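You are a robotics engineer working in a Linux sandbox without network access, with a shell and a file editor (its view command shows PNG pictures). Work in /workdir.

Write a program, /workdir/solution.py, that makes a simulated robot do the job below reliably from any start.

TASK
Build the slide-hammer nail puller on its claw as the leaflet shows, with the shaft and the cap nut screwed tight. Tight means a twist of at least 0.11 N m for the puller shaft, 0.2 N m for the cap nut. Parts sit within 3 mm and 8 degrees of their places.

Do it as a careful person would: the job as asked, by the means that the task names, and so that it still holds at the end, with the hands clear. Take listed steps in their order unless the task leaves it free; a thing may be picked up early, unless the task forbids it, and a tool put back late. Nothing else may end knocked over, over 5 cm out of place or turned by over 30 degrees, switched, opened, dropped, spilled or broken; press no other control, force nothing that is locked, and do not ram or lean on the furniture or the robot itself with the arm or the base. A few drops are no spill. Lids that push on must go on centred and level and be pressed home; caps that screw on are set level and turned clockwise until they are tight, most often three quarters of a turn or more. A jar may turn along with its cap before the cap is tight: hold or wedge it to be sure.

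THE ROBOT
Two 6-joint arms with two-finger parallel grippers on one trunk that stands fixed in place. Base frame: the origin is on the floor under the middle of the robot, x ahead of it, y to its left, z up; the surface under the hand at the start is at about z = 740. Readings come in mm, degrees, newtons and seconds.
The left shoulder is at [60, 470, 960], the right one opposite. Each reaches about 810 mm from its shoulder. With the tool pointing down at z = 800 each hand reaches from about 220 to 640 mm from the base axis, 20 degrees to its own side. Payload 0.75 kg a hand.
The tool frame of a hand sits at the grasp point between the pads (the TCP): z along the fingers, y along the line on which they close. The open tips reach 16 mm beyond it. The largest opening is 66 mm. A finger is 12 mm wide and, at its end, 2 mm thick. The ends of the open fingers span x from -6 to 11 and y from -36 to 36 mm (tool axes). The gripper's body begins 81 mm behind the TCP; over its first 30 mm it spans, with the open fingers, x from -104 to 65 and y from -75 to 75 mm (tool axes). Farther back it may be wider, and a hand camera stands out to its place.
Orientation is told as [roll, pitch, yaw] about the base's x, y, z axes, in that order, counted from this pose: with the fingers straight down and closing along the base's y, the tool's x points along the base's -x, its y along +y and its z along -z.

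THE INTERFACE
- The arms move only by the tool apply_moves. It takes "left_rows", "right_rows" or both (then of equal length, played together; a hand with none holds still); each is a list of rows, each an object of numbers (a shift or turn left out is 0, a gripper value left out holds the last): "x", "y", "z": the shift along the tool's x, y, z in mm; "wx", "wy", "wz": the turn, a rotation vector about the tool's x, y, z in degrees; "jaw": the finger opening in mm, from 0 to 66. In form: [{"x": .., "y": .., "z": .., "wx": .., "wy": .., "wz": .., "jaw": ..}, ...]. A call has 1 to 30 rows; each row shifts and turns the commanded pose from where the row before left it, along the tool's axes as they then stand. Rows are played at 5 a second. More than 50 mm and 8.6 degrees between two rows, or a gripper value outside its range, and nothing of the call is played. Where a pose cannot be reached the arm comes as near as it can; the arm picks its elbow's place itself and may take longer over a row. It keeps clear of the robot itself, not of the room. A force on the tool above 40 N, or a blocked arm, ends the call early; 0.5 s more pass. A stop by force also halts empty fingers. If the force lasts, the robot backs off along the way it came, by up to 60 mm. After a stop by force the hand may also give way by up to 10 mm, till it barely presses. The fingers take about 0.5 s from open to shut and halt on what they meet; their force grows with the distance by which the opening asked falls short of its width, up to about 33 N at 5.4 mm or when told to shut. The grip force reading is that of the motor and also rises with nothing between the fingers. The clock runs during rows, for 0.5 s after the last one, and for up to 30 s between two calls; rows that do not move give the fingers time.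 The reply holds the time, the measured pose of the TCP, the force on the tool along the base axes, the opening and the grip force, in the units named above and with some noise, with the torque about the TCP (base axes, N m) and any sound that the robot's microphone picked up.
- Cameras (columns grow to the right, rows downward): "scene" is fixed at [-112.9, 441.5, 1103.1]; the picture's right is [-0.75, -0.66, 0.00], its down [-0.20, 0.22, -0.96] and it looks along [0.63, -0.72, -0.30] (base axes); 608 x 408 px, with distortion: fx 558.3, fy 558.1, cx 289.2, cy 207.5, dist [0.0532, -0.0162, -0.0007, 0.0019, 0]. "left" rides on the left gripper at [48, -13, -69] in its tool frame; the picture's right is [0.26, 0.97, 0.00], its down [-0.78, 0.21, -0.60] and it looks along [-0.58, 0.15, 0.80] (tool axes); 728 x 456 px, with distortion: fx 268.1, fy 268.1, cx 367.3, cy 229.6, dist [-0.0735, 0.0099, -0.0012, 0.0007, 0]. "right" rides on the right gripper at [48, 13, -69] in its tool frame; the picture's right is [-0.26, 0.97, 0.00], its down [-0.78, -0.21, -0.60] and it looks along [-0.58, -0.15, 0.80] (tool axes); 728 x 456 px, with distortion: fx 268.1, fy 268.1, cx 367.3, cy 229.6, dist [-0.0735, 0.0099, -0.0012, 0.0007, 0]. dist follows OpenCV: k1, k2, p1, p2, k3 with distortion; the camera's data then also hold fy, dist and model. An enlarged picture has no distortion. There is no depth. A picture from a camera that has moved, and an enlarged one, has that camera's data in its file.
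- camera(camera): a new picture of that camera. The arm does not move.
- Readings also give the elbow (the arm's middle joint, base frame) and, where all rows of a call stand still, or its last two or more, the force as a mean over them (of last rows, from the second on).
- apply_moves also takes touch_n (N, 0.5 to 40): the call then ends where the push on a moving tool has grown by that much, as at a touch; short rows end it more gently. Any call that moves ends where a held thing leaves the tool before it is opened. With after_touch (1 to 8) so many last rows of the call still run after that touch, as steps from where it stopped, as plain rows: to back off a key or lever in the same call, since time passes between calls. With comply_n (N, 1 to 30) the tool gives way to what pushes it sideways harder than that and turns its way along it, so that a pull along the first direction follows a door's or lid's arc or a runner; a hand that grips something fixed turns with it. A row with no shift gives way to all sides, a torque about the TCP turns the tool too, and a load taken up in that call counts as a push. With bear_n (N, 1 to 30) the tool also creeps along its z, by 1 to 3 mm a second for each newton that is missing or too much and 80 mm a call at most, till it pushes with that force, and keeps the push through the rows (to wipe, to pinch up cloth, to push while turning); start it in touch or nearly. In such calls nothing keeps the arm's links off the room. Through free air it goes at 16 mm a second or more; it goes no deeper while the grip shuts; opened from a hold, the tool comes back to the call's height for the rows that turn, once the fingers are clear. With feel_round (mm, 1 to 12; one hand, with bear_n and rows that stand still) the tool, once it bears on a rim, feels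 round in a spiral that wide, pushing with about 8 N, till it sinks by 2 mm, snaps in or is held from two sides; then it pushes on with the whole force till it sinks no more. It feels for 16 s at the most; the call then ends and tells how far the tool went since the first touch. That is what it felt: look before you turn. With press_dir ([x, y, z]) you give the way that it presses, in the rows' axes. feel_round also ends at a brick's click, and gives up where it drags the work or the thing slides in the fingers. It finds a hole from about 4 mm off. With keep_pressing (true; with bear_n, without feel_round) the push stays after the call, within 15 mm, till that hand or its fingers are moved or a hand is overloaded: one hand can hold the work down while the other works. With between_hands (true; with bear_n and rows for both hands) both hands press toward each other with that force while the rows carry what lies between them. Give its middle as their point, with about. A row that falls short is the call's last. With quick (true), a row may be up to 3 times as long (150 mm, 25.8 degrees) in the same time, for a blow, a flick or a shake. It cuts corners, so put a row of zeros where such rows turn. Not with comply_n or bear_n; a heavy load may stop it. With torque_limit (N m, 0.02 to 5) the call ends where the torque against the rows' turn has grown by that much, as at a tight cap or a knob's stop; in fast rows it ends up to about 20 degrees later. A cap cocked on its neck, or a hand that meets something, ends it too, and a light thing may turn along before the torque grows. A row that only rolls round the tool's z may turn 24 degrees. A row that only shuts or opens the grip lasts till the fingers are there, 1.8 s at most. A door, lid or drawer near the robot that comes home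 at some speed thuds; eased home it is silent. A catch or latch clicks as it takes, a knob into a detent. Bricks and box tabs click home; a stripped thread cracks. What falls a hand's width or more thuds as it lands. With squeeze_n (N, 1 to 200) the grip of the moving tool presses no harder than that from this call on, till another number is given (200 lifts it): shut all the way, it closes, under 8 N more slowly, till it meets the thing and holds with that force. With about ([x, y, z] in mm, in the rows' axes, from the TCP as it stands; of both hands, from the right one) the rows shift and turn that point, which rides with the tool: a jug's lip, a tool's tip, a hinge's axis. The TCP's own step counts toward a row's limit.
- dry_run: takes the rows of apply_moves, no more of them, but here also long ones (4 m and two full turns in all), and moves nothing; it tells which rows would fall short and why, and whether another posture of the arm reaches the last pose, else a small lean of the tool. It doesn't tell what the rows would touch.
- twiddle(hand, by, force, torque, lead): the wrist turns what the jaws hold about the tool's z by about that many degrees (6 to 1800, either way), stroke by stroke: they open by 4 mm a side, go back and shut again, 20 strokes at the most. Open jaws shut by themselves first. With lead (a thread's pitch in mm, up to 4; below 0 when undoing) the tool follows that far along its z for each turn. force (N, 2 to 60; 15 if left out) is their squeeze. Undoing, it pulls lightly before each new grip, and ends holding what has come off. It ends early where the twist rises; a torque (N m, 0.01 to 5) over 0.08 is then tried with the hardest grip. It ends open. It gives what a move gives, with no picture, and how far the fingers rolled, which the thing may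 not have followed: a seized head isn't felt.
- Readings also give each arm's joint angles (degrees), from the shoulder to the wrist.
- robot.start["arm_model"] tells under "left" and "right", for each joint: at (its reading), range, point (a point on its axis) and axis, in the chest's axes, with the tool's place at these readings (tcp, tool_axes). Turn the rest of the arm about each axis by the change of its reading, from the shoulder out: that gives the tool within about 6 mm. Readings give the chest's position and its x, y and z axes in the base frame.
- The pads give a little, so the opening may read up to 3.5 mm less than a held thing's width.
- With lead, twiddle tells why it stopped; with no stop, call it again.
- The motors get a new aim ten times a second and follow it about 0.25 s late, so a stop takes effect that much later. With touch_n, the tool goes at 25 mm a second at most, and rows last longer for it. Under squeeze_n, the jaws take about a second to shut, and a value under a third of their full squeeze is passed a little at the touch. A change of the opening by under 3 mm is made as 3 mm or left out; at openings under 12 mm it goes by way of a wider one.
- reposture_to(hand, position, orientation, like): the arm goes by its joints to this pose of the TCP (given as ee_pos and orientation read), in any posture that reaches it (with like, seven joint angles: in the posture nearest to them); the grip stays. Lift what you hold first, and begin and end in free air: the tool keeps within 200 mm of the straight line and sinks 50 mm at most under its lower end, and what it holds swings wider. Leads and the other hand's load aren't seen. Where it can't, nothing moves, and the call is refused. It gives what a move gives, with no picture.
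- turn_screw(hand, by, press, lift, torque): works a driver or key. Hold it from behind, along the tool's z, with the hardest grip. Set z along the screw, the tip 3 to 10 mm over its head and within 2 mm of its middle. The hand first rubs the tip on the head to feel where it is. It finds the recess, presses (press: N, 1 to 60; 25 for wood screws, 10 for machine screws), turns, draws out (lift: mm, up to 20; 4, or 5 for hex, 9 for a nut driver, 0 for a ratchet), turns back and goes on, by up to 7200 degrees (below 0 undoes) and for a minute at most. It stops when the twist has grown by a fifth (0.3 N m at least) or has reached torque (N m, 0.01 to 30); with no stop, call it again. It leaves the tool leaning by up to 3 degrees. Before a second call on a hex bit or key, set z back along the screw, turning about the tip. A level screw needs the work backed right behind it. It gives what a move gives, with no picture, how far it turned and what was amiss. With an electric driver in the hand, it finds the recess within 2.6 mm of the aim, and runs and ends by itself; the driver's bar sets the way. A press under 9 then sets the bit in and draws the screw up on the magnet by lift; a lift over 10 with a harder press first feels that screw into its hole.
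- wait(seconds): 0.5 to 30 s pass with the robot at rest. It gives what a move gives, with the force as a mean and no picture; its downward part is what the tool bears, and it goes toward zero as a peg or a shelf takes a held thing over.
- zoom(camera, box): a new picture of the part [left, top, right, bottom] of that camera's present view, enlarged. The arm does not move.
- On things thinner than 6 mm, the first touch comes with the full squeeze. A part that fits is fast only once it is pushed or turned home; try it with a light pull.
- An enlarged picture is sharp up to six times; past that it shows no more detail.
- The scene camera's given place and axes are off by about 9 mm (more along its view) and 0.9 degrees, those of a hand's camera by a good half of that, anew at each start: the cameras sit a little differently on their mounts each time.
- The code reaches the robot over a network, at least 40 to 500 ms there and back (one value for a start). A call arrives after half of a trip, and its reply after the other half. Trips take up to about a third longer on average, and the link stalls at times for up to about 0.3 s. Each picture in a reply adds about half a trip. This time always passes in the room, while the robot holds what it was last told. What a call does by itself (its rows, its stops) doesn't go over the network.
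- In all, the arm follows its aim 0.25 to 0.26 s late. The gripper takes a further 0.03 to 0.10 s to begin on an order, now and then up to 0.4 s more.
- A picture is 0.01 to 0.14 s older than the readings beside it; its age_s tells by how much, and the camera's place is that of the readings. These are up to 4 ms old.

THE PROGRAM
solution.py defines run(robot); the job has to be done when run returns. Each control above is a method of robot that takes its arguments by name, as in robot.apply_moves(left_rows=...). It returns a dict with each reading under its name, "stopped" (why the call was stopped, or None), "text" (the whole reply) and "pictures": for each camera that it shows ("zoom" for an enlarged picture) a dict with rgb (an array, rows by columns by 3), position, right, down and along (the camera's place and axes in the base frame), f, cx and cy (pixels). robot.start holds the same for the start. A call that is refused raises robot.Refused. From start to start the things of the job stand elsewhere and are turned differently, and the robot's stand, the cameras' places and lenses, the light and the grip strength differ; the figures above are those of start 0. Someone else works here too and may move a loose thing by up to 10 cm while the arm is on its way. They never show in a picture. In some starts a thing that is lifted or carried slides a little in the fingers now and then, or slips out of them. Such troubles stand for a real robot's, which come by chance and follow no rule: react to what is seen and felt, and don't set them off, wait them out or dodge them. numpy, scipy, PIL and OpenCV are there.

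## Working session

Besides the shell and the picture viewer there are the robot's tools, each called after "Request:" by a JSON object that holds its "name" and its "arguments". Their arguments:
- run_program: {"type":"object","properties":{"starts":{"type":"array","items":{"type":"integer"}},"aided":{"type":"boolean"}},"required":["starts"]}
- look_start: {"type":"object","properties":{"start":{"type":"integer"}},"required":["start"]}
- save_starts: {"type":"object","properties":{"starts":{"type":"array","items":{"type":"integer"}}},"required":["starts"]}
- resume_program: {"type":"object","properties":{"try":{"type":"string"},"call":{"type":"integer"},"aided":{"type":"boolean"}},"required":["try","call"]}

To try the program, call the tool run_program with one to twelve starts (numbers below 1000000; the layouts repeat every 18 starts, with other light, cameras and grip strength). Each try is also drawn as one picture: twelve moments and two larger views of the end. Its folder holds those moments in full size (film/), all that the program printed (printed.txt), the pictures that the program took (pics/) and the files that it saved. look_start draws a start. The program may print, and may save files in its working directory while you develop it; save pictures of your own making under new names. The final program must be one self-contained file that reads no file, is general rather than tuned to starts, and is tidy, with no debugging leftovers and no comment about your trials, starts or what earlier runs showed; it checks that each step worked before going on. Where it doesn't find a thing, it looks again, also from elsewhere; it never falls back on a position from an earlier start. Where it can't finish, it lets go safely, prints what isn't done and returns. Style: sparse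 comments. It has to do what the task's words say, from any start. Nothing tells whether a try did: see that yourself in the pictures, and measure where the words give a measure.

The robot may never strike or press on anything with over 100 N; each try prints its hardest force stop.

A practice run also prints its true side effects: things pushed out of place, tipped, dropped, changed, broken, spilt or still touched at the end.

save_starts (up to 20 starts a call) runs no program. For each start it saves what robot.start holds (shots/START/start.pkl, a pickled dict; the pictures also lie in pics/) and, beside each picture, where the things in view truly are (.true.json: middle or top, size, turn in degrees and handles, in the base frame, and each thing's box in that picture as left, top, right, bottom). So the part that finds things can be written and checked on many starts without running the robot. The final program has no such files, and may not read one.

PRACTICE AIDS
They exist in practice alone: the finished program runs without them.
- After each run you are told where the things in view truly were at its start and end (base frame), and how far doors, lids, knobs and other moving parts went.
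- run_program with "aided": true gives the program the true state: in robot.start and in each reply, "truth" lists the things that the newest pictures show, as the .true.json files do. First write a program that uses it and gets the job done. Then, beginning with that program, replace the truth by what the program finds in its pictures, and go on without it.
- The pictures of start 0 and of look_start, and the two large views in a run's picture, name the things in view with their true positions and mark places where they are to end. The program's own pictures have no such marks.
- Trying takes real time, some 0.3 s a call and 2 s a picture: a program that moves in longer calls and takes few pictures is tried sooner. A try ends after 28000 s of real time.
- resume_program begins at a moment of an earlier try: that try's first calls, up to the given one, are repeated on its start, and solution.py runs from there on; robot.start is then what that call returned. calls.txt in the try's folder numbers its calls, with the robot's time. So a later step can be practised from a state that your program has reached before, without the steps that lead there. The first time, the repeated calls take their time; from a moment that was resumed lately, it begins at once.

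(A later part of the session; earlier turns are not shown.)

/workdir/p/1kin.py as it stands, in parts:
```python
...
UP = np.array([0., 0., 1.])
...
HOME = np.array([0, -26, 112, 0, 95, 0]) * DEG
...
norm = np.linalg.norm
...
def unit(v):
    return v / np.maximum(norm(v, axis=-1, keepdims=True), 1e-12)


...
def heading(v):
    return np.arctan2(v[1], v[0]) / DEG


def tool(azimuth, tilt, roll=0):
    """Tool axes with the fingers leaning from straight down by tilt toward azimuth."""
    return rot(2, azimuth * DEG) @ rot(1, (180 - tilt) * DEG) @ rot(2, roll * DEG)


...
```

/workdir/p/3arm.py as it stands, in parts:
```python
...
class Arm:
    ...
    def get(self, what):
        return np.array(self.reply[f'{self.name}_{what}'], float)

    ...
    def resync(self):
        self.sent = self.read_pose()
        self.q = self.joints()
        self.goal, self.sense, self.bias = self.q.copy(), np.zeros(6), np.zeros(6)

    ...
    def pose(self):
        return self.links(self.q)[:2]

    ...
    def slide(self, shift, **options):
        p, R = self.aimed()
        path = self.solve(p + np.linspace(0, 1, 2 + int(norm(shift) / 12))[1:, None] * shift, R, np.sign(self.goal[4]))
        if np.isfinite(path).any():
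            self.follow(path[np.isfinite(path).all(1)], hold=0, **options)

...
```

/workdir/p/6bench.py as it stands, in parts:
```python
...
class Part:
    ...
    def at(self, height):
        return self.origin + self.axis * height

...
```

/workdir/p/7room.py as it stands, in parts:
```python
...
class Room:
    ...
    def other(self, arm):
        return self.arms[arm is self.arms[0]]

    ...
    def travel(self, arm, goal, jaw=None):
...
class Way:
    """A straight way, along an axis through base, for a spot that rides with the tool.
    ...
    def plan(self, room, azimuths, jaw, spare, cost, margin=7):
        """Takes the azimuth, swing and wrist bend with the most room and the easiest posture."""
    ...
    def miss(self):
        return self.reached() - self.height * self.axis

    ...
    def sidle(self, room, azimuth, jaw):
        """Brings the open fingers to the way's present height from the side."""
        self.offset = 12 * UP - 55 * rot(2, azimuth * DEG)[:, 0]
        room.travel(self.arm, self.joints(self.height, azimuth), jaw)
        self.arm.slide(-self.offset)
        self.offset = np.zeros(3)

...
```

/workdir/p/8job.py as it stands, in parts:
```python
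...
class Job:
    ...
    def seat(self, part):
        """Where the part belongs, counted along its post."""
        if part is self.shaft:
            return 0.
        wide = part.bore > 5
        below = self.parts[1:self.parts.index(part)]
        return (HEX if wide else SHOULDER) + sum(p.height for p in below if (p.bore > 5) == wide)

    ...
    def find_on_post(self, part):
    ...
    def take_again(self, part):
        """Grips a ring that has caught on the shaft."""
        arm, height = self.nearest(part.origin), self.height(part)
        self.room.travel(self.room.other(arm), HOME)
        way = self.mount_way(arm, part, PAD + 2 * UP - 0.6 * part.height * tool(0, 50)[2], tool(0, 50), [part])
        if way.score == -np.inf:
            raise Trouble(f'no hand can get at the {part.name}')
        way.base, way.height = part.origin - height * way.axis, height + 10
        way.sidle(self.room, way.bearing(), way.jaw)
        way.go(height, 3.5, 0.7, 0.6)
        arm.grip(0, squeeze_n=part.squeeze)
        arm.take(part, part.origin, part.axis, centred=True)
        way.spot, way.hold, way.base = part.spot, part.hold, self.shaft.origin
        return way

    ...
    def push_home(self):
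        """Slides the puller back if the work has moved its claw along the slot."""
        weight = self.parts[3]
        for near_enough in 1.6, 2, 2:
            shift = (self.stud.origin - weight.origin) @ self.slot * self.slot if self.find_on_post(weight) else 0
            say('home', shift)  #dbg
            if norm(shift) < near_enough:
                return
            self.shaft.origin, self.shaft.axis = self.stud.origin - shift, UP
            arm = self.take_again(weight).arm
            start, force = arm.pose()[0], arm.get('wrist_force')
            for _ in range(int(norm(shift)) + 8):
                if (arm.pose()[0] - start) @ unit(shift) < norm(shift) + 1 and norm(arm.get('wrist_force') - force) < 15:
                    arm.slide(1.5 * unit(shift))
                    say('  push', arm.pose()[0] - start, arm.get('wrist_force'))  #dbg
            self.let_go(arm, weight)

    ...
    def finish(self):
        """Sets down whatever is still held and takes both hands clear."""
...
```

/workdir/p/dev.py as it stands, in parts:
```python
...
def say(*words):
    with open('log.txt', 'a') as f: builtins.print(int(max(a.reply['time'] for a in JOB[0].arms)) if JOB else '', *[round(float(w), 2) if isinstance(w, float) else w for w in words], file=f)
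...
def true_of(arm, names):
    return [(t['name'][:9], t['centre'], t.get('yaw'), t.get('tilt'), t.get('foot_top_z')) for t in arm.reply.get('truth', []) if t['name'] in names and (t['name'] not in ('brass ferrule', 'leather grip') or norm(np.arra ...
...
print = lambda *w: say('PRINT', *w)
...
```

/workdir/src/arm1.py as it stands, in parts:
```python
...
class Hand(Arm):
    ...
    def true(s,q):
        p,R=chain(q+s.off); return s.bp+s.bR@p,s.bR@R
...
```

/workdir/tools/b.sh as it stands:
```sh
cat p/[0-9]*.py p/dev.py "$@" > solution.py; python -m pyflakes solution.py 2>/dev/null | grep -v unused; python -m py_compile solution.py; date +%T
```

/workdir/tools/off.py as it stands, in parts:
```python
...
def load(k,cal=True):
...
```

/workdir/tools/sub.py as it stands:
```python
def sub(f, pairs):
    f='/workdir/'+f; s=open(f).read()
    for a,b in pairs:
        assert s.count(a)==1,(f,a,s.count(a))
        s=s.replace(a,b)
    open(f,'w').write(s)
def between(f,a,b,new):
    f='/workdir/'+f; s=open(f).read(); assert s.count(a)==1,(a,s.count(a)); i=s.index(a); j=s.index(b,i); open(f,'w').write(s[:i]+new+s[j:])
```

```bash
cd /workdir; ls runs/034_start115/film; ls runs/034_start115/pics | tail -12; cat runs/034_start115/printed.txt | tail -30 | cut -c1-400; python - <<'E'
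import json,glob
f=sorted(glob.glob('shots/*/pics/*scene.true.json'))[0]
for t in json.load(open(f)) if isinstance(json.load(open(f)),list) else json.load(open(f)).get('things',[]):
    print(t)
E
```

```text
00_0s.png
01_58s.png
02_99s.png
03_210s.png
04_331s.png
05_511s.png
06_706s.png
07_967s.png
08_1195s.png
09_1472s.png
10_1718s.png
11_1909s.png
740_zoom.json
740_zoom.png
743_zoom.json
743_zoom.png
759_zoom.json
759_zoom.png
760_zoom.json
760_zoom.png
995_zoom.json
995_zoom.png
998_zoom.json
998_zoom.png
{'name': 'anvil ring', 'centre': [377.0, -218.0, 744.0], 'size': [30.0, 30.0, 9.0], 'yaw': -48.0, 'tilt': 0, 'foot_top_z': [740.0, 749.0], 'box': [316, 260, 336, 272]}
{'name': 'rubber buffer', 'centre': [576.0, -166.0, 745.0], 'size': [26.0, 26.0, 10.0], 'yaw': 172.0, 'tilt': 0, 'foot_top_z': [740.0, 750.0], 'box': [209, 239, 224, 250]}
{'name': 'sliding weight', 'centre': [591.0, -274.0, 769.0], 'size': [38.0, 38.0, 58.0], 'yaw': -4.0, 'tilt': 0, 'foot_top_z': [740.0, 798.0], 'box': [244, 198, 264, 233]}
{'name': 'stop collar', 'centre': [591.0, -56.0, 746.0], 'size': [34.0, 34.0, 12.0], 'yaw': -120.0, 'tilt': 0, 'foot_top_z': [740.0, 752.0], 'box': [148, 253, 170, 268]}
{'name': 'brass ferrule', 'centre': [364.0, -285.0, 744.0], 'size': [26.0, 26.0, 9.0], 'yaw': -63.0, 'tilt': 0, 'foot_top_z': [740.0, 749.0], 'box': [348, 250, 364, 261]}
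{'name': 'leather grip', 'centre': [341.0, 50.0, 749.0], 'size': [28.0, 28.0, 19.0], 'yaw': -34.0, 'tilt': 0, 'foot_top_z': [740.0, 759.0], 'box': [201, 324, 225, 351]}
{'name': 'white spacer', 'centre': [429.0, -294.0, 744.0], 'size': [28.0, 28.0, 8.0], 'yaw': 81.0, 'tilt': 0, 'foot_top_z': [740.0, 748.0], 'box': [321, 241, 336, 250]}
{'name': 'leather grip', 'centre': [487.0, -355.0, 749.0], 'size': [28.0, 28.0, 19.0], 'yaw': -12.0, 'tilt': 0, 'foot_top_z': [740.0, 759.0], 'box': [316, 219, 331, 234]}
{'name': 'brass ferrule', 'centre': [489.0, -289.0, 744.0], 'size': [26.0, 26.0, 9.0], 'yaw': 21.0, 'tilt': 0, 'foot_top_z': [740.0, 749.0], 'box': [293, 233, 307, 242]}
{'name': 'puller shaft', 'centre': [286.0, -161.0, 760.0], 'size': [17.0, 20.0, 231.0], 'yaw': 180.0, 'tilt': 90, 'foot_top_z': [751.0, 769.0], 'box': [293, 259, 398, 323]}
{'name': 'cap nut', 'centre': [343.0, -17.0, 750.0], 'size': [28.0, 28.0, 20.0], 'yaw': 81.0, 'tilt': 0, 'foot_top_z': [740.0, 760.0], 'box': [240, 306, 262, 328]}
{'name': 'tote end', 'centre': [410.0, -477.0, 827.0], 'size': [12.0, 144.0, 166.0], 'yaw': -90.0, 'tilt': 0, 'foot_top_z': [744.0, 910.0], 'box': [361, 137, 430, 225]}
{'name': 'puller claw', 'centre': [450.0, -131.0, 765.0], 'size': [66.0, 32.0, 34.0], 'yaw': -90.0, 'tilt': 0, 'foot_top_z': [748.0, 782.0], 'box': [232, 244, 270, 278]}
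{'name': 'wax', 'centre': [315.0, 175.0, 749.0], 'size': [40.0, 40.0, 18.0], 'yaw': -78.0, 'tilt': 0, 'foot_top_z': [740.0, 758.0], 'box': [113, 377, 156, 416]}
{'name': 'pins', 'centre': [405.0, 175.0, 749.0], 'size': [46.0, 32.0, 18.0], 'yaw': -95.0, 'tilt': 0, 'foot_top_z': [740.0, 758.0], 'box': [59, 342, 114, 384]}
{'name': 'tote end', 'centre': [410.0, -519.0, 827.0], 'size': [12.0, 144.0, 166.0], 'yaw': -90.0, 'tilt': 0, 'foot_top_z': [744.0, 910.0], 'box': [374, 134, 441, 220]}
```

View /workdir/runs/034_start115/film.png

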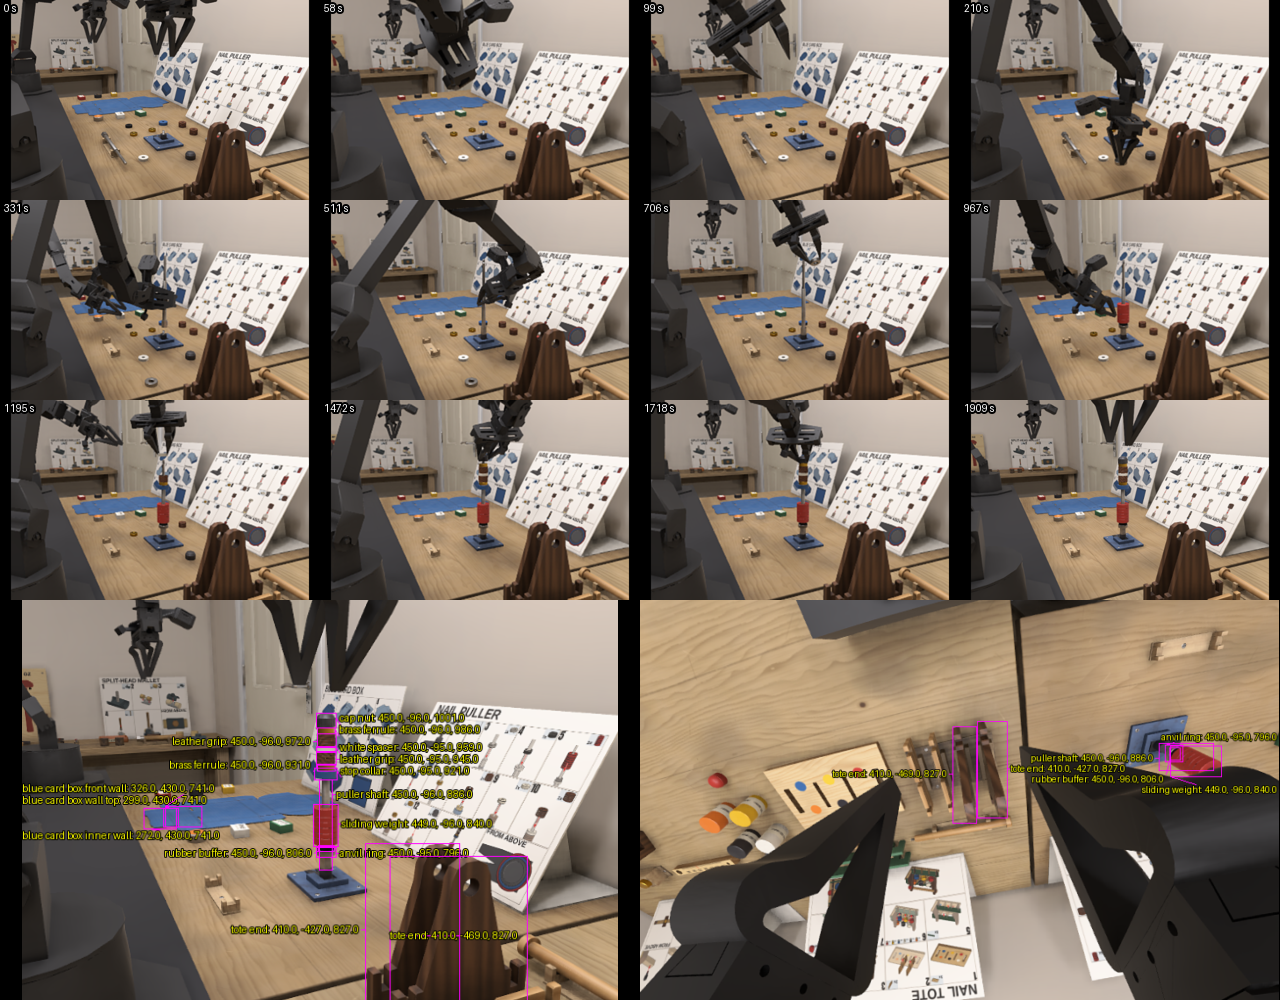

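```bash
cd /workdir; python - <<'E'
import pickle, cv2, numpy as np, glob
ims=[]
for f in sorted(glob.glob('runs/034_start115/shot*.pkl'))[:14]:
    d=pickle.load(open(f,'rb'))
    print(f[-10:], d['tag'], d['part'], len(d['views']))
    if d['tag'] in('align','seated') and d['part'] in (0,1):
        for v in d['views']:
            im=cv2.imdecode(v['png'],1)[...,::-1]
            ims.append(cv2.resize(im,(546,342)))
print(len(ims))
ims=ims[:6]
while len(ims)<6: ims.append(ims[0]*0)
cv2.imwrite('/tmp/c.png',np.vstack([np.hstack(ims[:3]),np.hstack(ims[3:6])]))
E
cat p/6bench.py | sed -n 1,75p
```

```text
shot00.pkl confirm 1 1
shot01.pkl search 1 3
shot02.pkl resting 1 3
shot03.pkl confirm 1 1
shot04.pkl confirm 1 1
shot05.pkl confirm 0 1
shot06.pkl align 0 2
shot07.pkl align 0 2
shot08.pkl align 0 2
shot09.pkl align 0 2
shot10.pkl seated 0 1
shot11.pkl confirm 1 1
shot12.pkl align 1 2
shot13.pkl seated 1 1
12


# ---------------------------------------------------------------- the parts and the bench

class Part:
    """A turned part. Its origin is the middle of its lower face; colour is counted from the bench's wood."""

    def __init__(self, name, width, height, bore=0, colour=(0, 0, 0), profile=None, squeeze=200, heavy=False):
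        self.name, self.radius, self.height, self.bore, self.colour = name, width / 2, height, bore / 2, np.array(colour)
        r, b = self.radius, self.bore
        self.profile = profile or [(b, 2), (b, 1), (b + 1, 0), (r - .8, 0), (r, .8), (r, height - .8), (r - .8, height),
                                   (b + 1, height), (b, height - 1), (b, height - 2)]
        self.steps = [(r, 0, height)]
        self.squeeze, self.heavy = squeeze, heavy
        self.origin, self.axis, self.near, self.misses = None, UP, None, []
        self.spot = self.hold = None  # while held: its origin in the tool's axes, and those axes in its own

    def at(self, height):
        return self.origin + self.axis * height

    def middle(self):
        return self.at(self.height / 2)

    def upright(self):
        return abs(self.axis[2]) > 0.7

    def shell(self):
        """Points on the held part, in the tool's axes."""
        around = rot(2, np.arange(8) * np.pi / 4)[..., 0]
        points = [r * around + z * UP for r, a, b in self.steps for z in np.linspace(a, b, 2 + int(b - a) // 40)]
        return self.spot + np.concatenate(points) @ self.hold

    def distance(self, along, across):
        """From the surface, negative inside, for points given in the part's own axes."""
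        gaps = [(across - r, abs(along - (a + b) / 2) - (b - a) / 2) for r, a, b in self.steps]
        return np.min([np.where((u > 0) & (v > 0), np.hypot(u, v), np.maximum(u, v)) for u, v in gaps], 0)

    def gap(self, X):
        along = (X - self.origin) @ self.axis
        return self.distance(along, np.sqrt(np.maximum(np.sum((X - self.origin) ** 2, -1) - along ** 2, 0)))


ROD = [(6, 23), (6, 145), (4, 145), (4, 220), (3.8, 220), (3.8, 230), (3, 231), (0, 231)]
STUD = [(10, -10), (10, 0), (3.8, 0), (3.8, 11), (3, 12), (0, 12)]
HEX, SHOULDER, CLAW_TOP, PITCH = 22., 145., TABLE + 30, 1.25


def kit():
    """The parts in the leaflet's order."""
    ferrule, grip = (26, 9, 9, (-.26, .09, -.69)), (28, 19, 9, (-.45, .19, .04))
    shaft = Part('puller shaft', 18, 231, 0, (0, -.12, .2), [(0, 0), (9.2, 0), (9.2, HEX), (6, HEX)] + ROD[1:])
    shaft.steps = [(9.2, 0, HEX), (6, 0, SHOULDER), (4, 0, shaft.height)]
    cap = Part('cap nut', 28, 20, 0, (-.44, -.14, .28), [(0, 0), (14, 0), (14, 13), (10.8, 18), (0, 20)])
    shaft.thread, cap.thread = 5., 7.  # how far they go down as they are screwed on
    return [shaft,
            Part('anvil ring', 30, 9, 13, (.25, -.13, .21)),
            Part('rubber buffer', 26, 10, 13, (-.82, -.12, .23), squeeze=9),
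            Part('sliding weight', 38, 58, 13, (-.18, .66, .18), heavy=True),
            Part('stop collar', 34, 12, 9, (-.17, -.5, .62)),
            Part('brass ferrule', *ferrule), Part('leather grip', *grip),
            Part('white spacer', 28, 8, 9, (.54, -.16, .24)),
            Part('leather grip', *grip), Part('brass ferrule', *ferrule), cap]


CELL = 2.
GRID = np.dstack(np.meshgrid(np.arange(120, 800, CELL), np.arange(-600, 600, CELL), indexing='ij'))


def level(z, step=1):
    xy = GRID[::step, ::step]
    return np.dstack([xy, np.full(xy.shape[:2], z)])


def tint(view):
    """Brightness, redness and blueness per pixel, counted from those of the bench's wood."""
```

View /tmp/c.png

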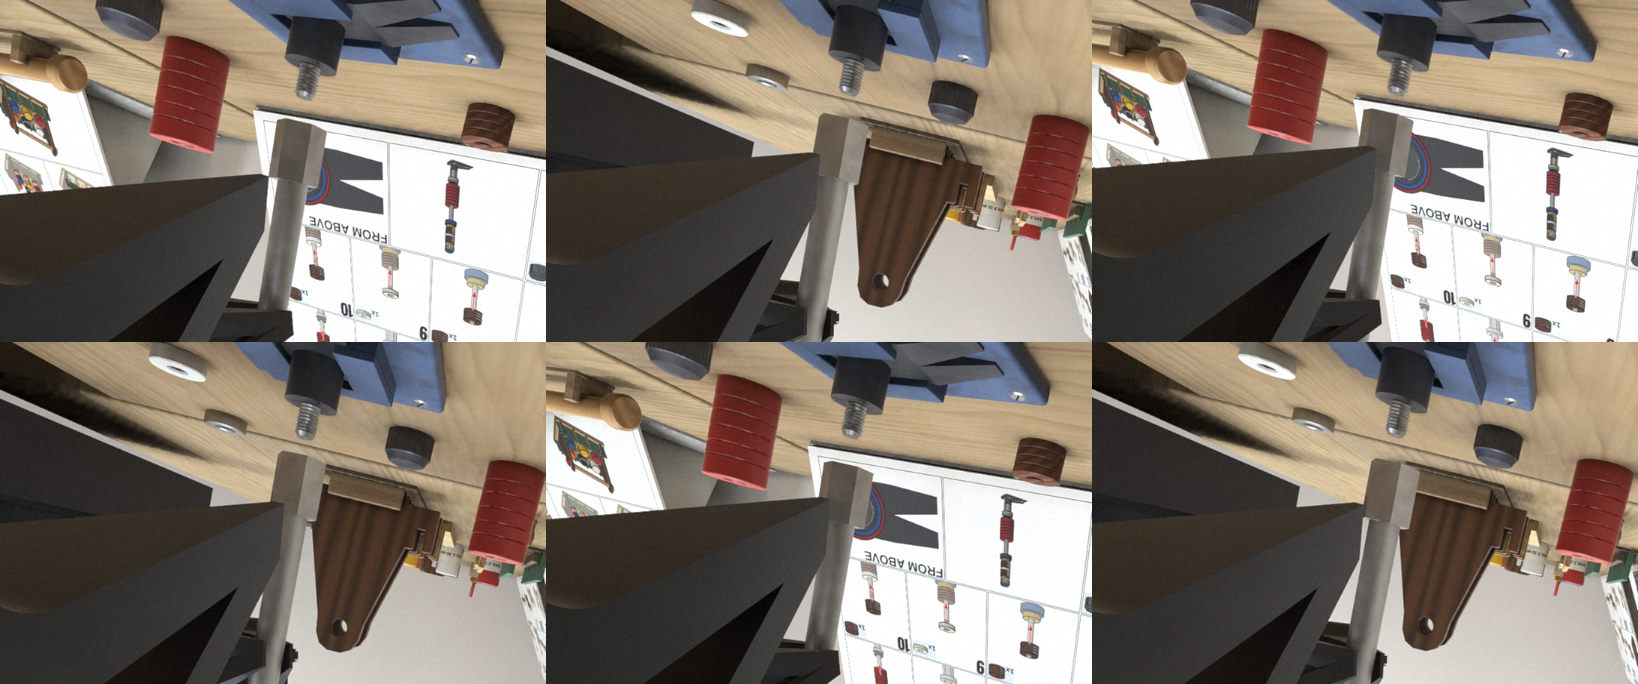

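```bash
cd /workdir; sed -n '985,1001p' runs/034_start115/calls.txt | cut -c1-150; sed -n 262,277p p/8job.py
python - <<'E'
exec(open('tools/sub.py').read())
sub('p/8job.py',[("PAD + 2 * UP - 0.6 * part.height * tool(0, 50)[2]","PAD + 2 * UP - min(0.6 * part.height, 12) * tool(0, 50)[2]"),
("""        for near_enough in 1.6, 2, 2:
""","""        for near_enough in 1.5, 1.7, 2, 2, 2:
"""),
("""            start, force = arm.pose()[0], arm.get('wrist_force')
            for _ in range(int(norm(shift)) + 8):
                if (arm.pose()[0] - start) @ unit(shift) < norm(shift) + 1 and norm(arm.get('wrist_force') - force) < 15:
                    arm.slide(1.5 * unit(shift))
                    say('  push', arm.pose()[0] - start, arm.get('wrist_force'))  #dbg
""","""            goal = arm.pose()[0] + shift + 3 * unit(shift)
            for _ in range(int(norm(shift)) + 12):
                if (goal - arm.pose()[0]) @ shift > 0 and norm(arm.get('wrist_force')) < 26:
                    arm.slide(1.5 * unit(shift))
                    say('  push', goal - arm.pose()[0], arm.get('wrist_force'), true_of(arm, [weight.name]))  #dbg
""")])
E
```

```text
985 1886.8 s apply_moves
986 1888.8 s apply_moves
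987 1890.2 s apply_moves
988 1891.5 s apply_moves
989 1892.9 s apply_moves
990 1894.5 s apply_moves
991 1895.6 s apply_moves
992 1896.8 s apply_moves
993 1898.0 s apply_moves
994 1899.1 s apply_moves
995 1900.3 s apply_moves
996 1901.9 s apply_moves
997 1903.8 s apply_moves
998 1908.3 s apply_moves
999 1908.8 s camera
        def missed(azimuths):
            return 10 * np.sum(np.cos(np.subtract.outer(azimuths, part.misses) * DEG) > 0.9, -1)
        return way.plan(self.room, AROUND if standing else np.zeros(1), self.opening(part, margin), spare, missed, min(margin, 7))

    def mount_way(self, arm, part, spot, hold, spare=()):
        """The best way down over the stud or the shaft for a part that is held like this."""
        post = self.post(part)
        top = post.height
        if part.bore > 5:
            marks, swings = [self.seat(part), SHOULDER - 6, SHOULDER + 20, top - 4, top + 32], [0, 0, 11, 11, 26]
        else:
            marks, swings = [np.clip(self.seat(part), 4, top - 8), top - 4, top + 32], [0, 0, 15]
        way = Way(arm, spot, hold, post.origin, post.axis, marks, swings)
        sight = heading(post.origin - self.room.other(arm).shoulder)
        spare = {**self.spare(), **dict.fromkeys(spare, 99)}
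        return way.plan(self.room, AROUND, self.opening(part), spare, across(sight, sight, 10))
```

```bash
cd /workdir; awk '$2>1775 && $2<1803' runs/034_start115/calls.txt | cut -c1-150; python - <<'E'
import base64
s=base64.b64encode(open('runs/034_start115/state685.z','rb').read()).decode()
open('/tmp/x.py','w').write(f"STATE = '{s}'\n"+'''
def rest_of(job):
    for a in job.arms:
        a.reply = job.robot.start; a.resync(); a.jaw = round(float(a.get('opening')))
    job.cap.origin = job.shaft.at(job.seat(job.cap)); job.built.append(job.cap)
    job.push_home()
    job.finish()
''')
E
sh tools/b.sh /tmp/x.py
```

```text
927 1776.2 s apply_moves
928 1777.6 s apply_moves
929 1779.0 s apply_moves
930 1780.5 s apply_moves
931 1782.1 s apply_moves
932 1783.5 s apply_moves
933 1785.5 s apply_moves
934 1786.0 s zoom
935 1787.7 s wait
936 1790.1 s apply_moves
937 1790.6 s zoom
938 1794.2 s apply_moves
939 1794.7 s zoom
940 1799.6 s apply_moves
941 1800.0 s zoom
942 1802.3 s wait
15:35:04
```

Request:
{"name": "resume_program", "arguments": {"try": "034_start115", "call": 935, "aided": true}}

```text
start 115: the program ran to its end; ended at 1956 s after 94 calls; force stops 0; side effects: none; picture: runs/035_start115/film.png
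truly, at the start (base frame, mm): anvil ring middle [591.0, -147.0, 744.0], turned -132.0 degrees; rubber buffer middle [399.0, 92.0, 745.0], turned -106.0 degrees; sliding weight middle [538.0, -254.0, 769.0], turned 14.0 degrees; stop collar middle [528.0, 67.0, 746.0], turned 148.0 degrees; brass ferrule middle [461.0, 16.0, 744.0], turned -32.0 degrees; leather grip middle [578.0, -70.0, 749.0], turned -46.0 degrees; white spacer middle [349.0, -183.0, 744.0], turned -6.0 degrees; leather grip middle [582.0, 13.0, 749.0], turned 0.0 degrees; brass ferrule middle [388.0, 5.0, 744.0], turned -179.0 degrees; puller shaft middle [286.0, -111.0, 760.0], turned 180.0 degrees; cap nut middle [470.0, -230.0, 750.0], turned -62.0 degrees; tote end middle [410.0, -427.0, 827.0], turned -90.0 degrees; tote end middle [410.0, -469.0, 827.0], turned -90.0 degrees; cross divider middle [410.0, -511.0, 770.0], turned -90.0 degrees; wax middle [315.0, 225.0, 749.0], turned -78.0 degrees; cross divider middle [410.0, -553.0, 770.0], turned -90.0 degrees
truly, at the end (base frame, mm): anvil ring middle [450.0, -100.0, 796.0], turned -22.0 degrees; rubber buffer middle [450.0, -101.0, 806.0], turned -34.0 degrees; sliding weight middle [450.0, -101.0, 840.0], turned 148.0 degrees; stop collar middle [450.0, -100.0, 921.0], turned 124.0 degrees; brass ferrule middle [450.0, -100.0, 931.0], turned 8.0 degrees; leather grip middle [450.0, -100.0, 945.0], turned -86.0 degrees; white spacer middle [450.0, -100.0, 959.0], turned -126.0 degrees; leather grip middle [450.0, -101.0, 972.0], turned 15.0 degrees; brass ferrule middle [450.0, -100.0, 986.0], turned -163.0 degrees; puller shaft middle [450.0, -100.0, 886.0], turned 26.0 degrees; cap nut middle [450.0, -101.0, 1001.0], turned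 109.0 degrees; tote end middle [410.0, -469.0, 827.0], turned -90.0 degrees; tote end middle [410.0, -427.0, 827.0], turned -90.0 degrees; blue card box inner wall middle [272.0, 430.0, 741.0], turned to 0.0 degrees (shut 90.0, open 0.0); cross divider middle [410.0, -511.0, 770.0], turned -90.0 degrees; blue card box wall top middle [299.0, 430.0, 741.0], turned to -0.0 degrees (shut 90.0, open 0.0)
truly, parts that move: blue card box inner wall turns from 90 (shut) to 0 (open) degrees: 0 at the start, 0 to 0 on the way, 0 at the end; blue card box wall top turns from 90 (shut) to 0 (open) degrees: -0 at the start, -0 to -0 on the way, -0 at the end; blue card box front wall turns from 90 (shut) to 0 (open) degrees: -0 at the start, -0 to -0 on the way, -0 at the end; blue card box right front ear turns from 90 (shut) to 0 (open) degrees: -0 at the start, -0 to -0 on the way, -0 at the end; blue card box right back ear turns from 90 (shut) to 0 (open) degrees: 0 at the start, 0 to 0 on the way, 0 at the end; blue card box right side turns from 90 (shut) to 0 (open) degrees: 0 at the start, 0 to 0 on the way, 0 at the end; blue card box right lid wing turns from 90 (shut) to 0 (open) degrees: 0 at the start, 0 to 0 on the way, 0 at the end; blue card box back wall turns from 90 (shut) to 0 (open) degrees: -0 at the start, -0 to -0 on the way, -0 at the end
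```

```bash
cd /workdir; grep -v ' way ' runs/035_start115/log.txt | cut -c1-170
```

```text
1803 seated 0 sliding weight share 0.51 moved [ 0.2  6.4 -0.5] lean [-0.  0. -0.]
1803 sighted sliding weight 0.51 0.06 -0.5
1803 home [-0.  -6.5 -0. ]
1815   push [-0.3 -9.  -0.2] [1.8 3.5 4.8] [('sliding w', [450.0, -91.0, 840.0], 49.0, 1, [811.0, 869.0])]
1816   push [-0.1 -8.9 -0.2] [5.  5.4 4.7] [('sliding w', [450.0, -91.0, 840.0], 49.0, 1, [811.0, 869.0])]
1817   push [ 0.3 -8.1 -0.1] [5.1 6.  3.3] [('sliding w', [450.0, -92.0, 840.0], 49.0, 1, [811.0, 869.0])]
1818   push [ 0.3 -7.7 -0.1] [4.3 6.4 3.9] [('sliding w', [450.0, -92.0, 840.0], 49.0, 1, [811.0, 869.0])]
1820   push [ 0.9 -6.9 -0.3] [7.1 8.9 1.7] [('sliding w', [450.0, -93.0, 840.0], 50.0, 1, [811.0, 869.0])]
1821   push [ 1.5 -6.4 -0.3] [8.3 9.9 0.2] [('sliding w', [449.0, -94.0, 840.0], 51.0, 1, [811.0, 870.0])]
1822   push [ 1.7 -5.9 -0.2] [ 9.1 11.  -0.5] [('sliding w', [449.0, -94.0, 840.0], 52.0, 1, [811.0, 870.0])]
1823   push [ 1.8 -5.4 -0.5] [ 9.5 11.8  0.8] [('sliding w', [449.0, -95.0, 840.0], 52.0, 1, [811.0, 870.0])]
1824   push [ 2.  -5.1 -0.5] [ 9.6 14.1 -1.3] [('sliding w', [449.0, -95.0, 840.0], 52.0, 1, [811.0, 870.0])]
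1825   push [ 2.2 -4.7 -0.3] [10.8 15.2 -0.6] [('sliding w', [449.0, -95.0, 840.0], 52.0, 1, [811.0, 870.0])]
1827   push [ 2.4 -4.4 -0.4] [11.8 16.2 -1.1] [('sliding w', [449.0, -96.0, 840.0], 52.0, 1, [811.0, 870.0])]
1828   push [ 2.8 -4.3 -0.5] [13.9 18.2 -2.9] [('sliding w', [449.0, -96.0, 840.0], 53.0, 1, [811.0, 870.0])]
1829   push [ 2.9 -3.9 -0.5] [15.1 18.3 -3.8] [('sliding w', [449.0, -96.0, 840.0], 53.0, 1, [811.0, 870.0])]
1830   push [ 3.3 -3.4 -0.5] [18.1 21.3 -5.1] [('sliding w', [449.0, -97.0, 840.0], 54.0, 1, [810.0, 870.0])]
1849 seated 1 sliding weight share 0.6 moved [-0.6 -2.1  0.1] lean [ 0. -0. -0.]
1849 sighted sliding weight 0.6 0.06 0.07
1849 home [-0.  -4.4 -0. ]
1865   push [ 0.1 -6.8 -0.4] [2.4 4.4 4.6] [('sliding w', [450.0, -95.0, 840.0], 85.0, 0, [811.0, 869.0])]
1867   push [ 0.8 -6.7 -0.3] [4.8 5.5 3.8] [('sliding w', [449.0, -95.0, 840.0], 85.0, 0, [811.0, 869.0])]
1868   push [ 1.  -6.3 -0.4] [4.7 6.2 2.3] [('sliding w', [449.0, -95.0, 840.0], 85.0, 0, [811.0, 869.0])]
1869   push [ 1.2 -5.4 -0.8] [5.7 7.3 2.9] [('sliding w', [449.0, -96.0, 840.0], 85.0, 1, [811.0, 869.0])]
1870   push [ 1.3 -5.1 -0.7] [6.1 7.8 2. ] [('sliding w', [449.0, -96.0, 840.0], 86.0, 1, [811.0, 869.0])]
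1871   push [ 1.4 -4.8 -0.1] [ 7.7 10.8 -0.2] [('sliding w', [449.0, -97.0, 840.0], 86.0, 1, [811.0, 869.0])]
1872   push [ 1.5 -4.7 -0.2] [ 8.8 10.8 -0.6] [('sliding w', [449.0, -97.0, 840.0], 86.0, 1, [811.0, 869.0])]
1874   push [ 1.6 -4.4 -0.2] [10.9 12.  -2.3] [('sliding w', [449.0, -97.0, 840.0], 86.0, 1, [811.0, 869.0])]
1875   push [ 1.7 -3.9 -0.3] [11.3 13.  -2.6] [('sliding w', [449.0, -97.0, 840.0], 86.0, 1, [811.0, 869.0])]
1876   push [ 1.8 -3.4 -0.3] [12.  15.5 -1.5] [('sliding w', [449.0, -98.0, 840.0], 86.0, 1, [811.0, 869.0])]
1877   push [ 2.  -2.9 -0.4] [15.9 17.3 -3.9] [('sliding w', [449.0, -98.0, 840.0], 86.0, 1, [811.0, 869.0])]
1878   push [ 2.2 -2.4 -0.4] [17.  19.9 -5.2] [('sliding w', [449.0, -99.0, 840.0], 86.0, 1, [811.0, 870.0])]
1897 seated 2 sliding weight share 0.63 moved [-0.6 -2.1 -0. ] lean [ 0. -0. -0.]
1897 sighted sliding weight 0.63 0.06 -0.01
1897 home [-0.  -2.3 -0. ]
1914   push [ 0.1 -4.9 -0.2] [ 2.7  4.6 -3.3] [('sliding w', [449.0, -100.0, 840.0], 110.0, 0, [811.0, 869.0])]
1915   push [ 0.2 -3.9  0.1] [ 5.1  7.9 -3. ] [('sliding w', [449.0, -100.0, 840.0], 110.0, 1, [811.0, 869.0])]
1917   push [ 0.3 -3.6  0.1] [ 4.9  6.5 -3.4] [('sliding w', [449.0, -100.0, 840.0], 110.0, 1, [811.0, 869.0])]
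1918   push [ 0.3 -3.4  0.1] [ 5.3  8.8 -3.4] [('sliding w', [449.0, -101.0, 840.0], 111.0, 1, [811.0, 869.0])]
1919   push [ 0.3 -3.2  0.1] [ 5.7  9.  -3.6] [('sliding w', [449.0, -101.0, 840.0], 111.0, 1, [811.0, 869.0])]
1920   push [ 0.4 -3.   0.1] [ 5.6  9.6 -4.5] [('sliding w', [449.0, -101.0, 840.0], 111.0, 1, [811.0, 869.0])]
1921   push [ 0.5 -2.8  0.1] [ 6.7 11.1 -4.9] [('sliding w', [449.0, -101.0, 840.0], 111.0, 1, [811.0, 869.0])]
1923   push [ 0.9 -2.3 -0.2] [ 7.6 12.1 -5.3] [('sliding w', [448.0, -101.0, 840.0], 111.0, 1, [811.0, 869.0])]
1924   push [ 1.  -2.  -0.3] [10.1 14.6 -7.3] [('sliding w', [448.0, -102.0, 840.0], 112.0, 1, [811.0, 869.0])]
1925   push [ 1.3 -1.8 -0.3] [11.9 16.5 -8. ] [('sliding w', [448.0, -102.0, 840.0], 111.0, 1, [811.0, 869.0])]
1926   push [ 1.6 -1.9 -0. ] [13.  17.7 -8.4] [('sliding w', [448.0, -102.0, 840.0], 111.0, 1, [811.0, 869.0])]
1927   push [ 1.8 -1.8  0. ] [12.3 17.  -8.5] [('sliding w', [448.0, -102.0, 840.0], 111.0, 1, [811.0, 870.0])]
1928   push [ 1.8 -1.8 -0.1] [12.8 18.7 -8.4] [('sliding w', [448.0, -102.0, 840.0], 111.0, 1, [811.0, 870.0])]
1930   push [ 2.2 -1.6 -0.2] [ 16.4  21.  -11.5] [('sliding w', [448.0, -102.0, 840.0], 111.0, 1, [811.0, 870.0])]
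1949 seated 3 sliding weight share 0.57 moved [-0.2 -3.7  0.3] lean [-0.  0. -0.]
1949 sighted sliding weight 0.57 0.05 0.27
1949 home [0.  1.4 0. ]
1954 FINAL [('anvi', 450, -100, 796, 0), ('rubb', 450, -101, 806, 0), ('slid', 450, -101, 840, 0), ('pull', 450, -100, 886, 0), ('stop', 450, -100, 921, 0), ('bras', 450,
1954 END
```

```bash
cd /workdir; sed -n 1,104p p/1kin.py | grep -n -A12 'def tool\|^FINGER\|def frame'; python - <<'E'
import base64
s=base64.b64encode(open('runs/034_start115/state685.z','rb').read()).decode()
open('/tmp/x.py','w').write(f"STATE = '{s}'\n"+'''
def push_home(self):
    """Slides the puller back, with the fingertips, if the work has moved its claw along the slot."""
    weight = self.parts[3]
    for near_enough in 1.5, 2, 2, 2:
        shift = (self.stud.origin - weight.origin) @ self.slot * self.slot if self.find_on_post(weight) else 0
        say('home', shift)  #dbg
        if norm(shift) < near_enough:
            return
        ways = [Way(arm, np.array([2.5, 0, 16]), tool(0, tilt), self.stud.origin - shift - 12 * unit(shift), UP, [12], [0])
                for arm in self.arms for tilt in (55, 62)]
        for way in ways:
            way.plan(self.room, heading(shift) + np.arange(-20., 21, 5), 12, {**dict.fromkeys(self.built + [self.stud], 99), self.room.other(way.arm): 99}, lambda az: abs(az - heading(shift)) / 3)
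            say(way.arm.name, way.score, way.azimuth, way.bend)
        way = max(ways, key=lambda way: way.score)
        arm = way.arm
        self.room.travel(self.room.other(arm), HOME)
        way.sidle(self.room, way.azimuth, 12)
        say('at', way.miss())
        for _ in range(int(norm(shift)) + 12):
            if way.miss() @ unit(shift) < norm(shift) + 6 and norm(arm.get('wrist_force')) < 20:
                arm.slide(1.5 * unit(shift) - 0.4 * way.miss()[2] * UP)
                say('  push', way.miss(), arm.get('wrist_force'), true_of(arm, [weight.name]))  #dbg
        arm.slide(12 * UP - 55 * unit(shift))
def rest_of(job):
    for a in job.arms:
        a.reply = job.robot.start; a.resync(); a.jaw = round(float(a.get('opening')))
    job.cap.origin = job.shaft.at(job.seat(job.cap)); job.built.append(job.cap)
    push_home(job)
    job.finish()
''')
E
sh tools/b.sh /tmp/x.py
```

```text
20:FINGER = np.array([(16, -1.3, 8.7, 2), (2, -6, 13, 9), (-12, -11, 21, 17), (-28, -18, 30, 26), (-45, -25, 38, 36),
21-                   (-60, -25, 38, 36)])  # along the tool's z: the least and greatest x, and the thickness
22-norm = np.linalg.norm
23-
24-
25-class Trouble(Exception):
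26-    """A step did not work out."""
27-
28-
29-class GiveUp(Exception):
30-    """The job cannot be finished."""
31-
32-
--
70:def tool(azimuth, tilt, roll=0):
71-    """Tool axes with the fingers leaning from straight down by tilt toward azimuth."""
72-    return rot(2, azimuth * DEG) @ rot(1, (180 - tilt) * DEG) @ rot(2, roll * DEG)
73-
74-
75:def frame(axis):
76-    x = unit(np.cross([0., 1, 0] if abs(axis[2]) > 0.7 else UP, axis))
77-    return np.array([x, np.cross(axis, x), axis]).T
78-
79-
80-def chain(q):
81-    """TCP, tool axes, wrist and elbow, counted from the shoulder."""
82-    q = np.moveaxis(q, -1, 0)
83-    swing = rot(2, q[0])
84-    elbow = (swing @ rot(1, q[1] + CRANK))[..., 2] * UPPER_ARM
85-    fore = swing @ rot(1, q[1] + q[2])
86-    wrist = elbow + fore[..., 2] * FOREARM
87-    R = fore @ rot(2, q[3]) @ rot(1, q[4]) @ rot(2, q[5])
16:13:13
```

Request:
{"name": "resume_program", "arguments": {"try": "034_start115", "call": 935, "aided": true}}

```text
start 115: the program ran to its end; ended at 1804 s after 8 calls; force stops 0; side effects: none; picture: runs/036_start115/film.png
truly, at the start (base frame, mm): anvil ring middle [591.0, -147.0, 744.0], turned -132.0 degrees; rubber buffer middle [399.0, 92.0, 745.0], turned -106.0 degrees; sliding weight middle [538.0, -254.0, 769.0], turned 14.0 degrees; stop collar middle [528.0, 67.0, 746.0], turned 148.0 degrees; brass ferrule middle [461.0, 16.0, 744.0], turned -32.0 degrees; leather grip middle [578.0, -70.0, 749.0], turned -46.0 degrees; white spacer middle [349.0, -183.0, 744.0], turned -6.0 degrees; leather grip middle [582.0, 13.0, 749.0], turned 0.0 degrees; brass ferrule middle [388.0, 5.0, 744.0], turned -179.0 degrees; puller shaft middle [286.0, -111.0, 760.0],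 turned 180.0 degrees; cap nut middle [470.0, -230.0, 750.0], turned -62.0 degrees; tote end middle [410.0, -427.0, 827.0], turned -90.0 degrees; tote end middle [410.0, -469.0, 827.0], turned -90.0 degrees; cross divider middle [410.0, -511.0, 770.0], turned -90.0 degrees; wax middle [315.0, 225.0, 749.0], turned -78.0 degrees; cross divider middle [410.0, -553.0, 770.0], turned -90.0 degrees
truly, at the end (base frame, mm): anvil ring middle [451.0, -92.0, 796.0], turned -109.0 degrees; rubber buffer middle [450.0, -93.0, 806.0], turned -123.0 degrees; sliding weight middle [450.0, -93.0, 840.0], turned 48.0 degrees; stop collar middle [450.0, -92.0, 921.0], turned 122.0 degrees; brass ferrule middle [450.0, -92.0, 931.0], turned 6.0 degrees; leather grip middle [450.0, -92.0, 945.0], turned -88.0 degrees; white spacer middle [450.0, -92.0, 959.0], turned -128.0 degrees; leather grip middle [450.0, -93.0, 972.0], turned 14.0 degrees; brass ferrule middle [450.0, -93.0, 986.0], turned -164.0 degrees; puller shaft middle [450.0, -93.0, 886.0], turned 24.0 degrees; cap nut middle [450.0, -93.0, 1001.0], turned 108.0 degrees; puller claw middle [450.0, -73.0, 765.0], turned -91.0 degrees; wax middle [315.0, 225.0, 749.0], turned -78.0 degrees; pins middle [405.0, 225.0, 749.0], turned -95.0 degrees; blue card box inner wall middle [272.0, 430.0, 741.0], turned to 0.0 degrees (shut 90.0, open 0.0); blue card box wall top middle [299.0, 430.0, 741.0], turned to -0.0 degrees (shut 90.0, open 0.0)
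truly, parts that move: blue card box inner wall turns from 90 (shut) to 0 (open) degrees: 0 at the start, 0 to 0 on the way, 0 at the end; blue card box wall top turns from 90 (shut) to 0 (open) degrees: -0 at the start, -0 to -0 on the way, -0 at the end; blue card box front wall turns from 90 (shut) to 0 (open) degrees: -0 at the start, -0 to -0 on the way, -0 at the end; blue card box left front ear turns from 90 (shut) to 0 (open) degrees: -0 at the start, -0 to -0 on the way, -0 at the end
```

```bash
cd /workdir; grep -v ' way ' runs/036_start115/log.txt | cut -c1-170
```

```text
1802 seated 0 sliding weight share 0.51 moved [ 0.2  6.3 -0.6] lean [-0.  0. -0.]
1802 sighted sliding weight 0.51 0.06 -0.52
1802 home [-0.  -6.5 -0. ]
1802 Traceback (most recent call last):
  File "solution.py", line 1833, in run
    try: (rest_of if STATE else Job.run)(JOB[0]); after(JOB[0])
         ~~~~~~~~~~~~~~~~~~~~~~~~~~~~~~~^^^^^^^^
  File "solution.py", line 1869, in rest_of
    push_home(job)
    ~~~~~~~~~^^^^^
  File "solution.py", line 1853, in push_home
    way.plan(self.room, heading(shift) + np.arange(-20., 21, 5), 12, {**dict.fromkeys(self.built + [self.stud], 99), self.room.other(way.arm): 99}, lambda az: abs(az - he
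    ~~~~~~~~^^^^^^^^^^^^^^^^^^^^^^^^^^^^^^^^^^^^^^^^^^^^^^^^^^^^^^^^^^^^^^^^^^^^^^^^^^^^^^^^^^^^^^^^^^^^^^^^^^^^^^^^^^^^^^^^^^^^^^^^^^^^^^^^^^^^^^^^^^^^^^^^^^^^^^^^^^^^^^
  File "solution.py", line 994, in plan
    good = self.arm.usable(q).all(1) & (abs(np.diff(q, axis=1)).max((1, 2)) < 1)
                                        ~~~~~~~~~~~~~~~~~~~~~~~~~~~^^^^^^^^
    return umr_maximum(a, axis, None, out, keepdims, initial, where)
ValueError: zero-size array to reduction operation maximum which has no identity

1802 FINAL [('anvi', 451, -92, 796, 0), ('rubb', 450, -93, 806, 0), ('slid', 450, -93, 840, 0), ('pull', 450, -93, 886, 0), ('stop', 450, -92, 921, 0), ('bras', 450, -92,
1802 END
```

```bash
cd /workdir; sed -i 's/UP, \[12\], \[0\])/UP, [12, 13], [0, 0])/' /tmp/x.py; sed -i 's/^        way.sidle(self.room, way.azimuth, 12)/        way.height = 12; way.sidle(self.room, way.azimuth, 12)/' /tmp/x.py; sh tools/b.sh /tmp/x.py; grep -n -A26 'def find_plate' p/6bench.py
```

```text
16:14:41
210:def find_plate(views):
211-    """Middle, size and turn of the blue plate that holds the claw."""
212-    blue = ndimage.binary_fill_holes(ndimage.binary_opening(top_view(views, TABLE + 8)[..., 2] > 0.16, iterations=2))
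213-    labels, count = ndimage.label(blue)
214-    boxes = [cv2.minAreaRect(GRID[labels == k + 1].astype(np.float32)) for k in range(count)]
215-    box = min(boxes, key=lambda b: norm(np.sort(b[1]) - [90, 110]), default=None)
216-    if box is None or norm(np.sort(box[1]) - [90, 110]) > 25:
217-        raise Trouble('the plate of the claw is not seen')
218-    return box
219-
220-
221-def carve(views, features):
222-    """Heights, on every third grid line, of all that no picture sees the bench's wood through."""
223-    heights = np.full(level(0, 3).shape[:2], TABLE)
224-    woods = [cv2.erode(v.free * ((norm(v.tint[..., 1:], axis=2) < 0.11) & (v.tint[..., 0] > -0.65)), np.ones((2, 2)))
225-             for v in views]
226-    for z in TABLE + np.arange(4, 190, 10):
227-        solid = sum(v.sample(v.project(level(z, 3)), wood) for v, wood in zip(views, woods)) == 0
228-        heights[solid & (heights >= z - 15)] = z + 6
229-    near_edge = np.argmax((heights == TABLE).mean(1) > 0.4)
230-    heights[:near_edge + 3] = TABLE
231-    heights[GRID[::3, 0, 0] < TRUNK_FRONT] = TRUNK_TOP
232-    tall, count = ndimage.label(heights > TABLE + 185)
233-    owner = ndimage.map_coordinates(tall, ((features[:, :2] - GRID[0, 0]) / (3 * CELL)).T, order=0, mode='nearest')
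234-    for k in range(1, count + 1):
235-        heights[tall == k] = TABLE + 290
236-        X = features[(owner == k) & (features[:, 2] > TABLE + 15)]
```

Request:
{"name": "resume_program", "arguments": {"try": "034_start115", "call": 935, "aided": true}}

```text
start 115: the program ran to its end; ended at 1861 s after 34 calls; force stops 0; side effects: none; picture: runs/037_start115/film.png
truly, at the start (base frame, mm): anvil ring middle [591.0, -147.0, 744.0], turned -132.0 degrees; rubber buffer middle [399.0, 92.0, 745.0], turned -106.0 degrees; sliding weight middle [538.0, -254.0, 769.0], turned 14.0 degrees; stop collar middle [528.0, 67.0, 746.0], turned 148.0 degrees; brass ferrule middle [461.0, 16.0, 744.0], turned -32.0 degrees; leather grip middle [578.0, -70.0, 749.0], turned -46.0 degrees; white spacer middle [349.0, -183.0, 744.0], turned -6.0 degrees; leather grip middle [582.0, 13.0, 749.0], turned 0.0 degrees; brass ferrule middle [388.0, 5.0, 744.0], turned -179.0 degrees; puller shaft middle [286.0, -111.0, 760.0], turned 180.0 degrees; cap nut middle [470.0, -230.0, 750.0], turned -62.0 degrees; tote end middle [410.0, -427.0, 827.0], turned -90.0 degrees; tote end middle [410.0, -469.0, 827.0], turned -90.0 degrees; cross divider middle [410.0, -511.0, 770.0], turned -90.0 degrees; wax middle [315.0, 225.0, 749.0], turned -78.0 degrees; cross divider middle [410.0, -553.0, 770.0], turned -90.0 degrees
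truly, at the end (base frame, mm): anvil ring middle [451.0, -100.0, 796.0], turned -108.0 degrees; rubber buffer middle [451.0, -101.0, 806.0], turned -122.0 degrees; sliding weight middle [450.0, -101.0, 840.0], turned 49.0 degrees; stop collar middle [451.0, -100.0, 921.0], turned 123.0 degrees; brass ferrule middle [451.0, -100.0, 931.0], turned 8.0 degrees; leather grip middle [451.0, -100.0, 945.0], turned -86.0 degrees; white spacer middle [451.0, -100.0, 959.0], turned -126.0 degrees; leather grip middle [451.0, -101.0, 972.0], turned 15.0 degrees; brass ferrule middle [450.0, -100.0, 986.0], turned -163.0 degrees; puller shaft middle [450.0, -100.0, 886.0], turned 25.0 degrees; cap nut middle [450.0, -101.0, 1001.0], turned 109.0 degrees; tote end middle [410.0, -469.0, 827.0], turned -90.0 degrees; tote end middle [410.0, -427.0, 827.0], turned -90.0 degrees; cross divider middle [410.0, -511.0, 770.0], turned -90.0 degrees; blue card box inner wall middle [272.0, 430.0, 741.0], turned to 0.0 degrees (shut 90.0, open 0.0); blue card box wall top middle [299.0, 430.0, 741.0], turned to -0.0 degrees (shut 90.0, open 0.0)
truly, parts that move: blue card box inner wall turns from 90 (shut) to 0 (open) degrees: 0 at the start, 0 to 0 on the way, 0 at the end; blue card box wall top turns from 90 (shut) to 0 (open) degrees: -0 at the start, -0 to -0 on the way, -0 at the end; blue card box front wall turns from 90 (shut) to 0 (open) degrees: -0 at the start, -0 to -0 on the way, -0 at the end; blue card box left front ear turns from 90 (shut) to 0 (open) degrees: -0 at the start, -0 to -0 on the way, -0 at the end
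```

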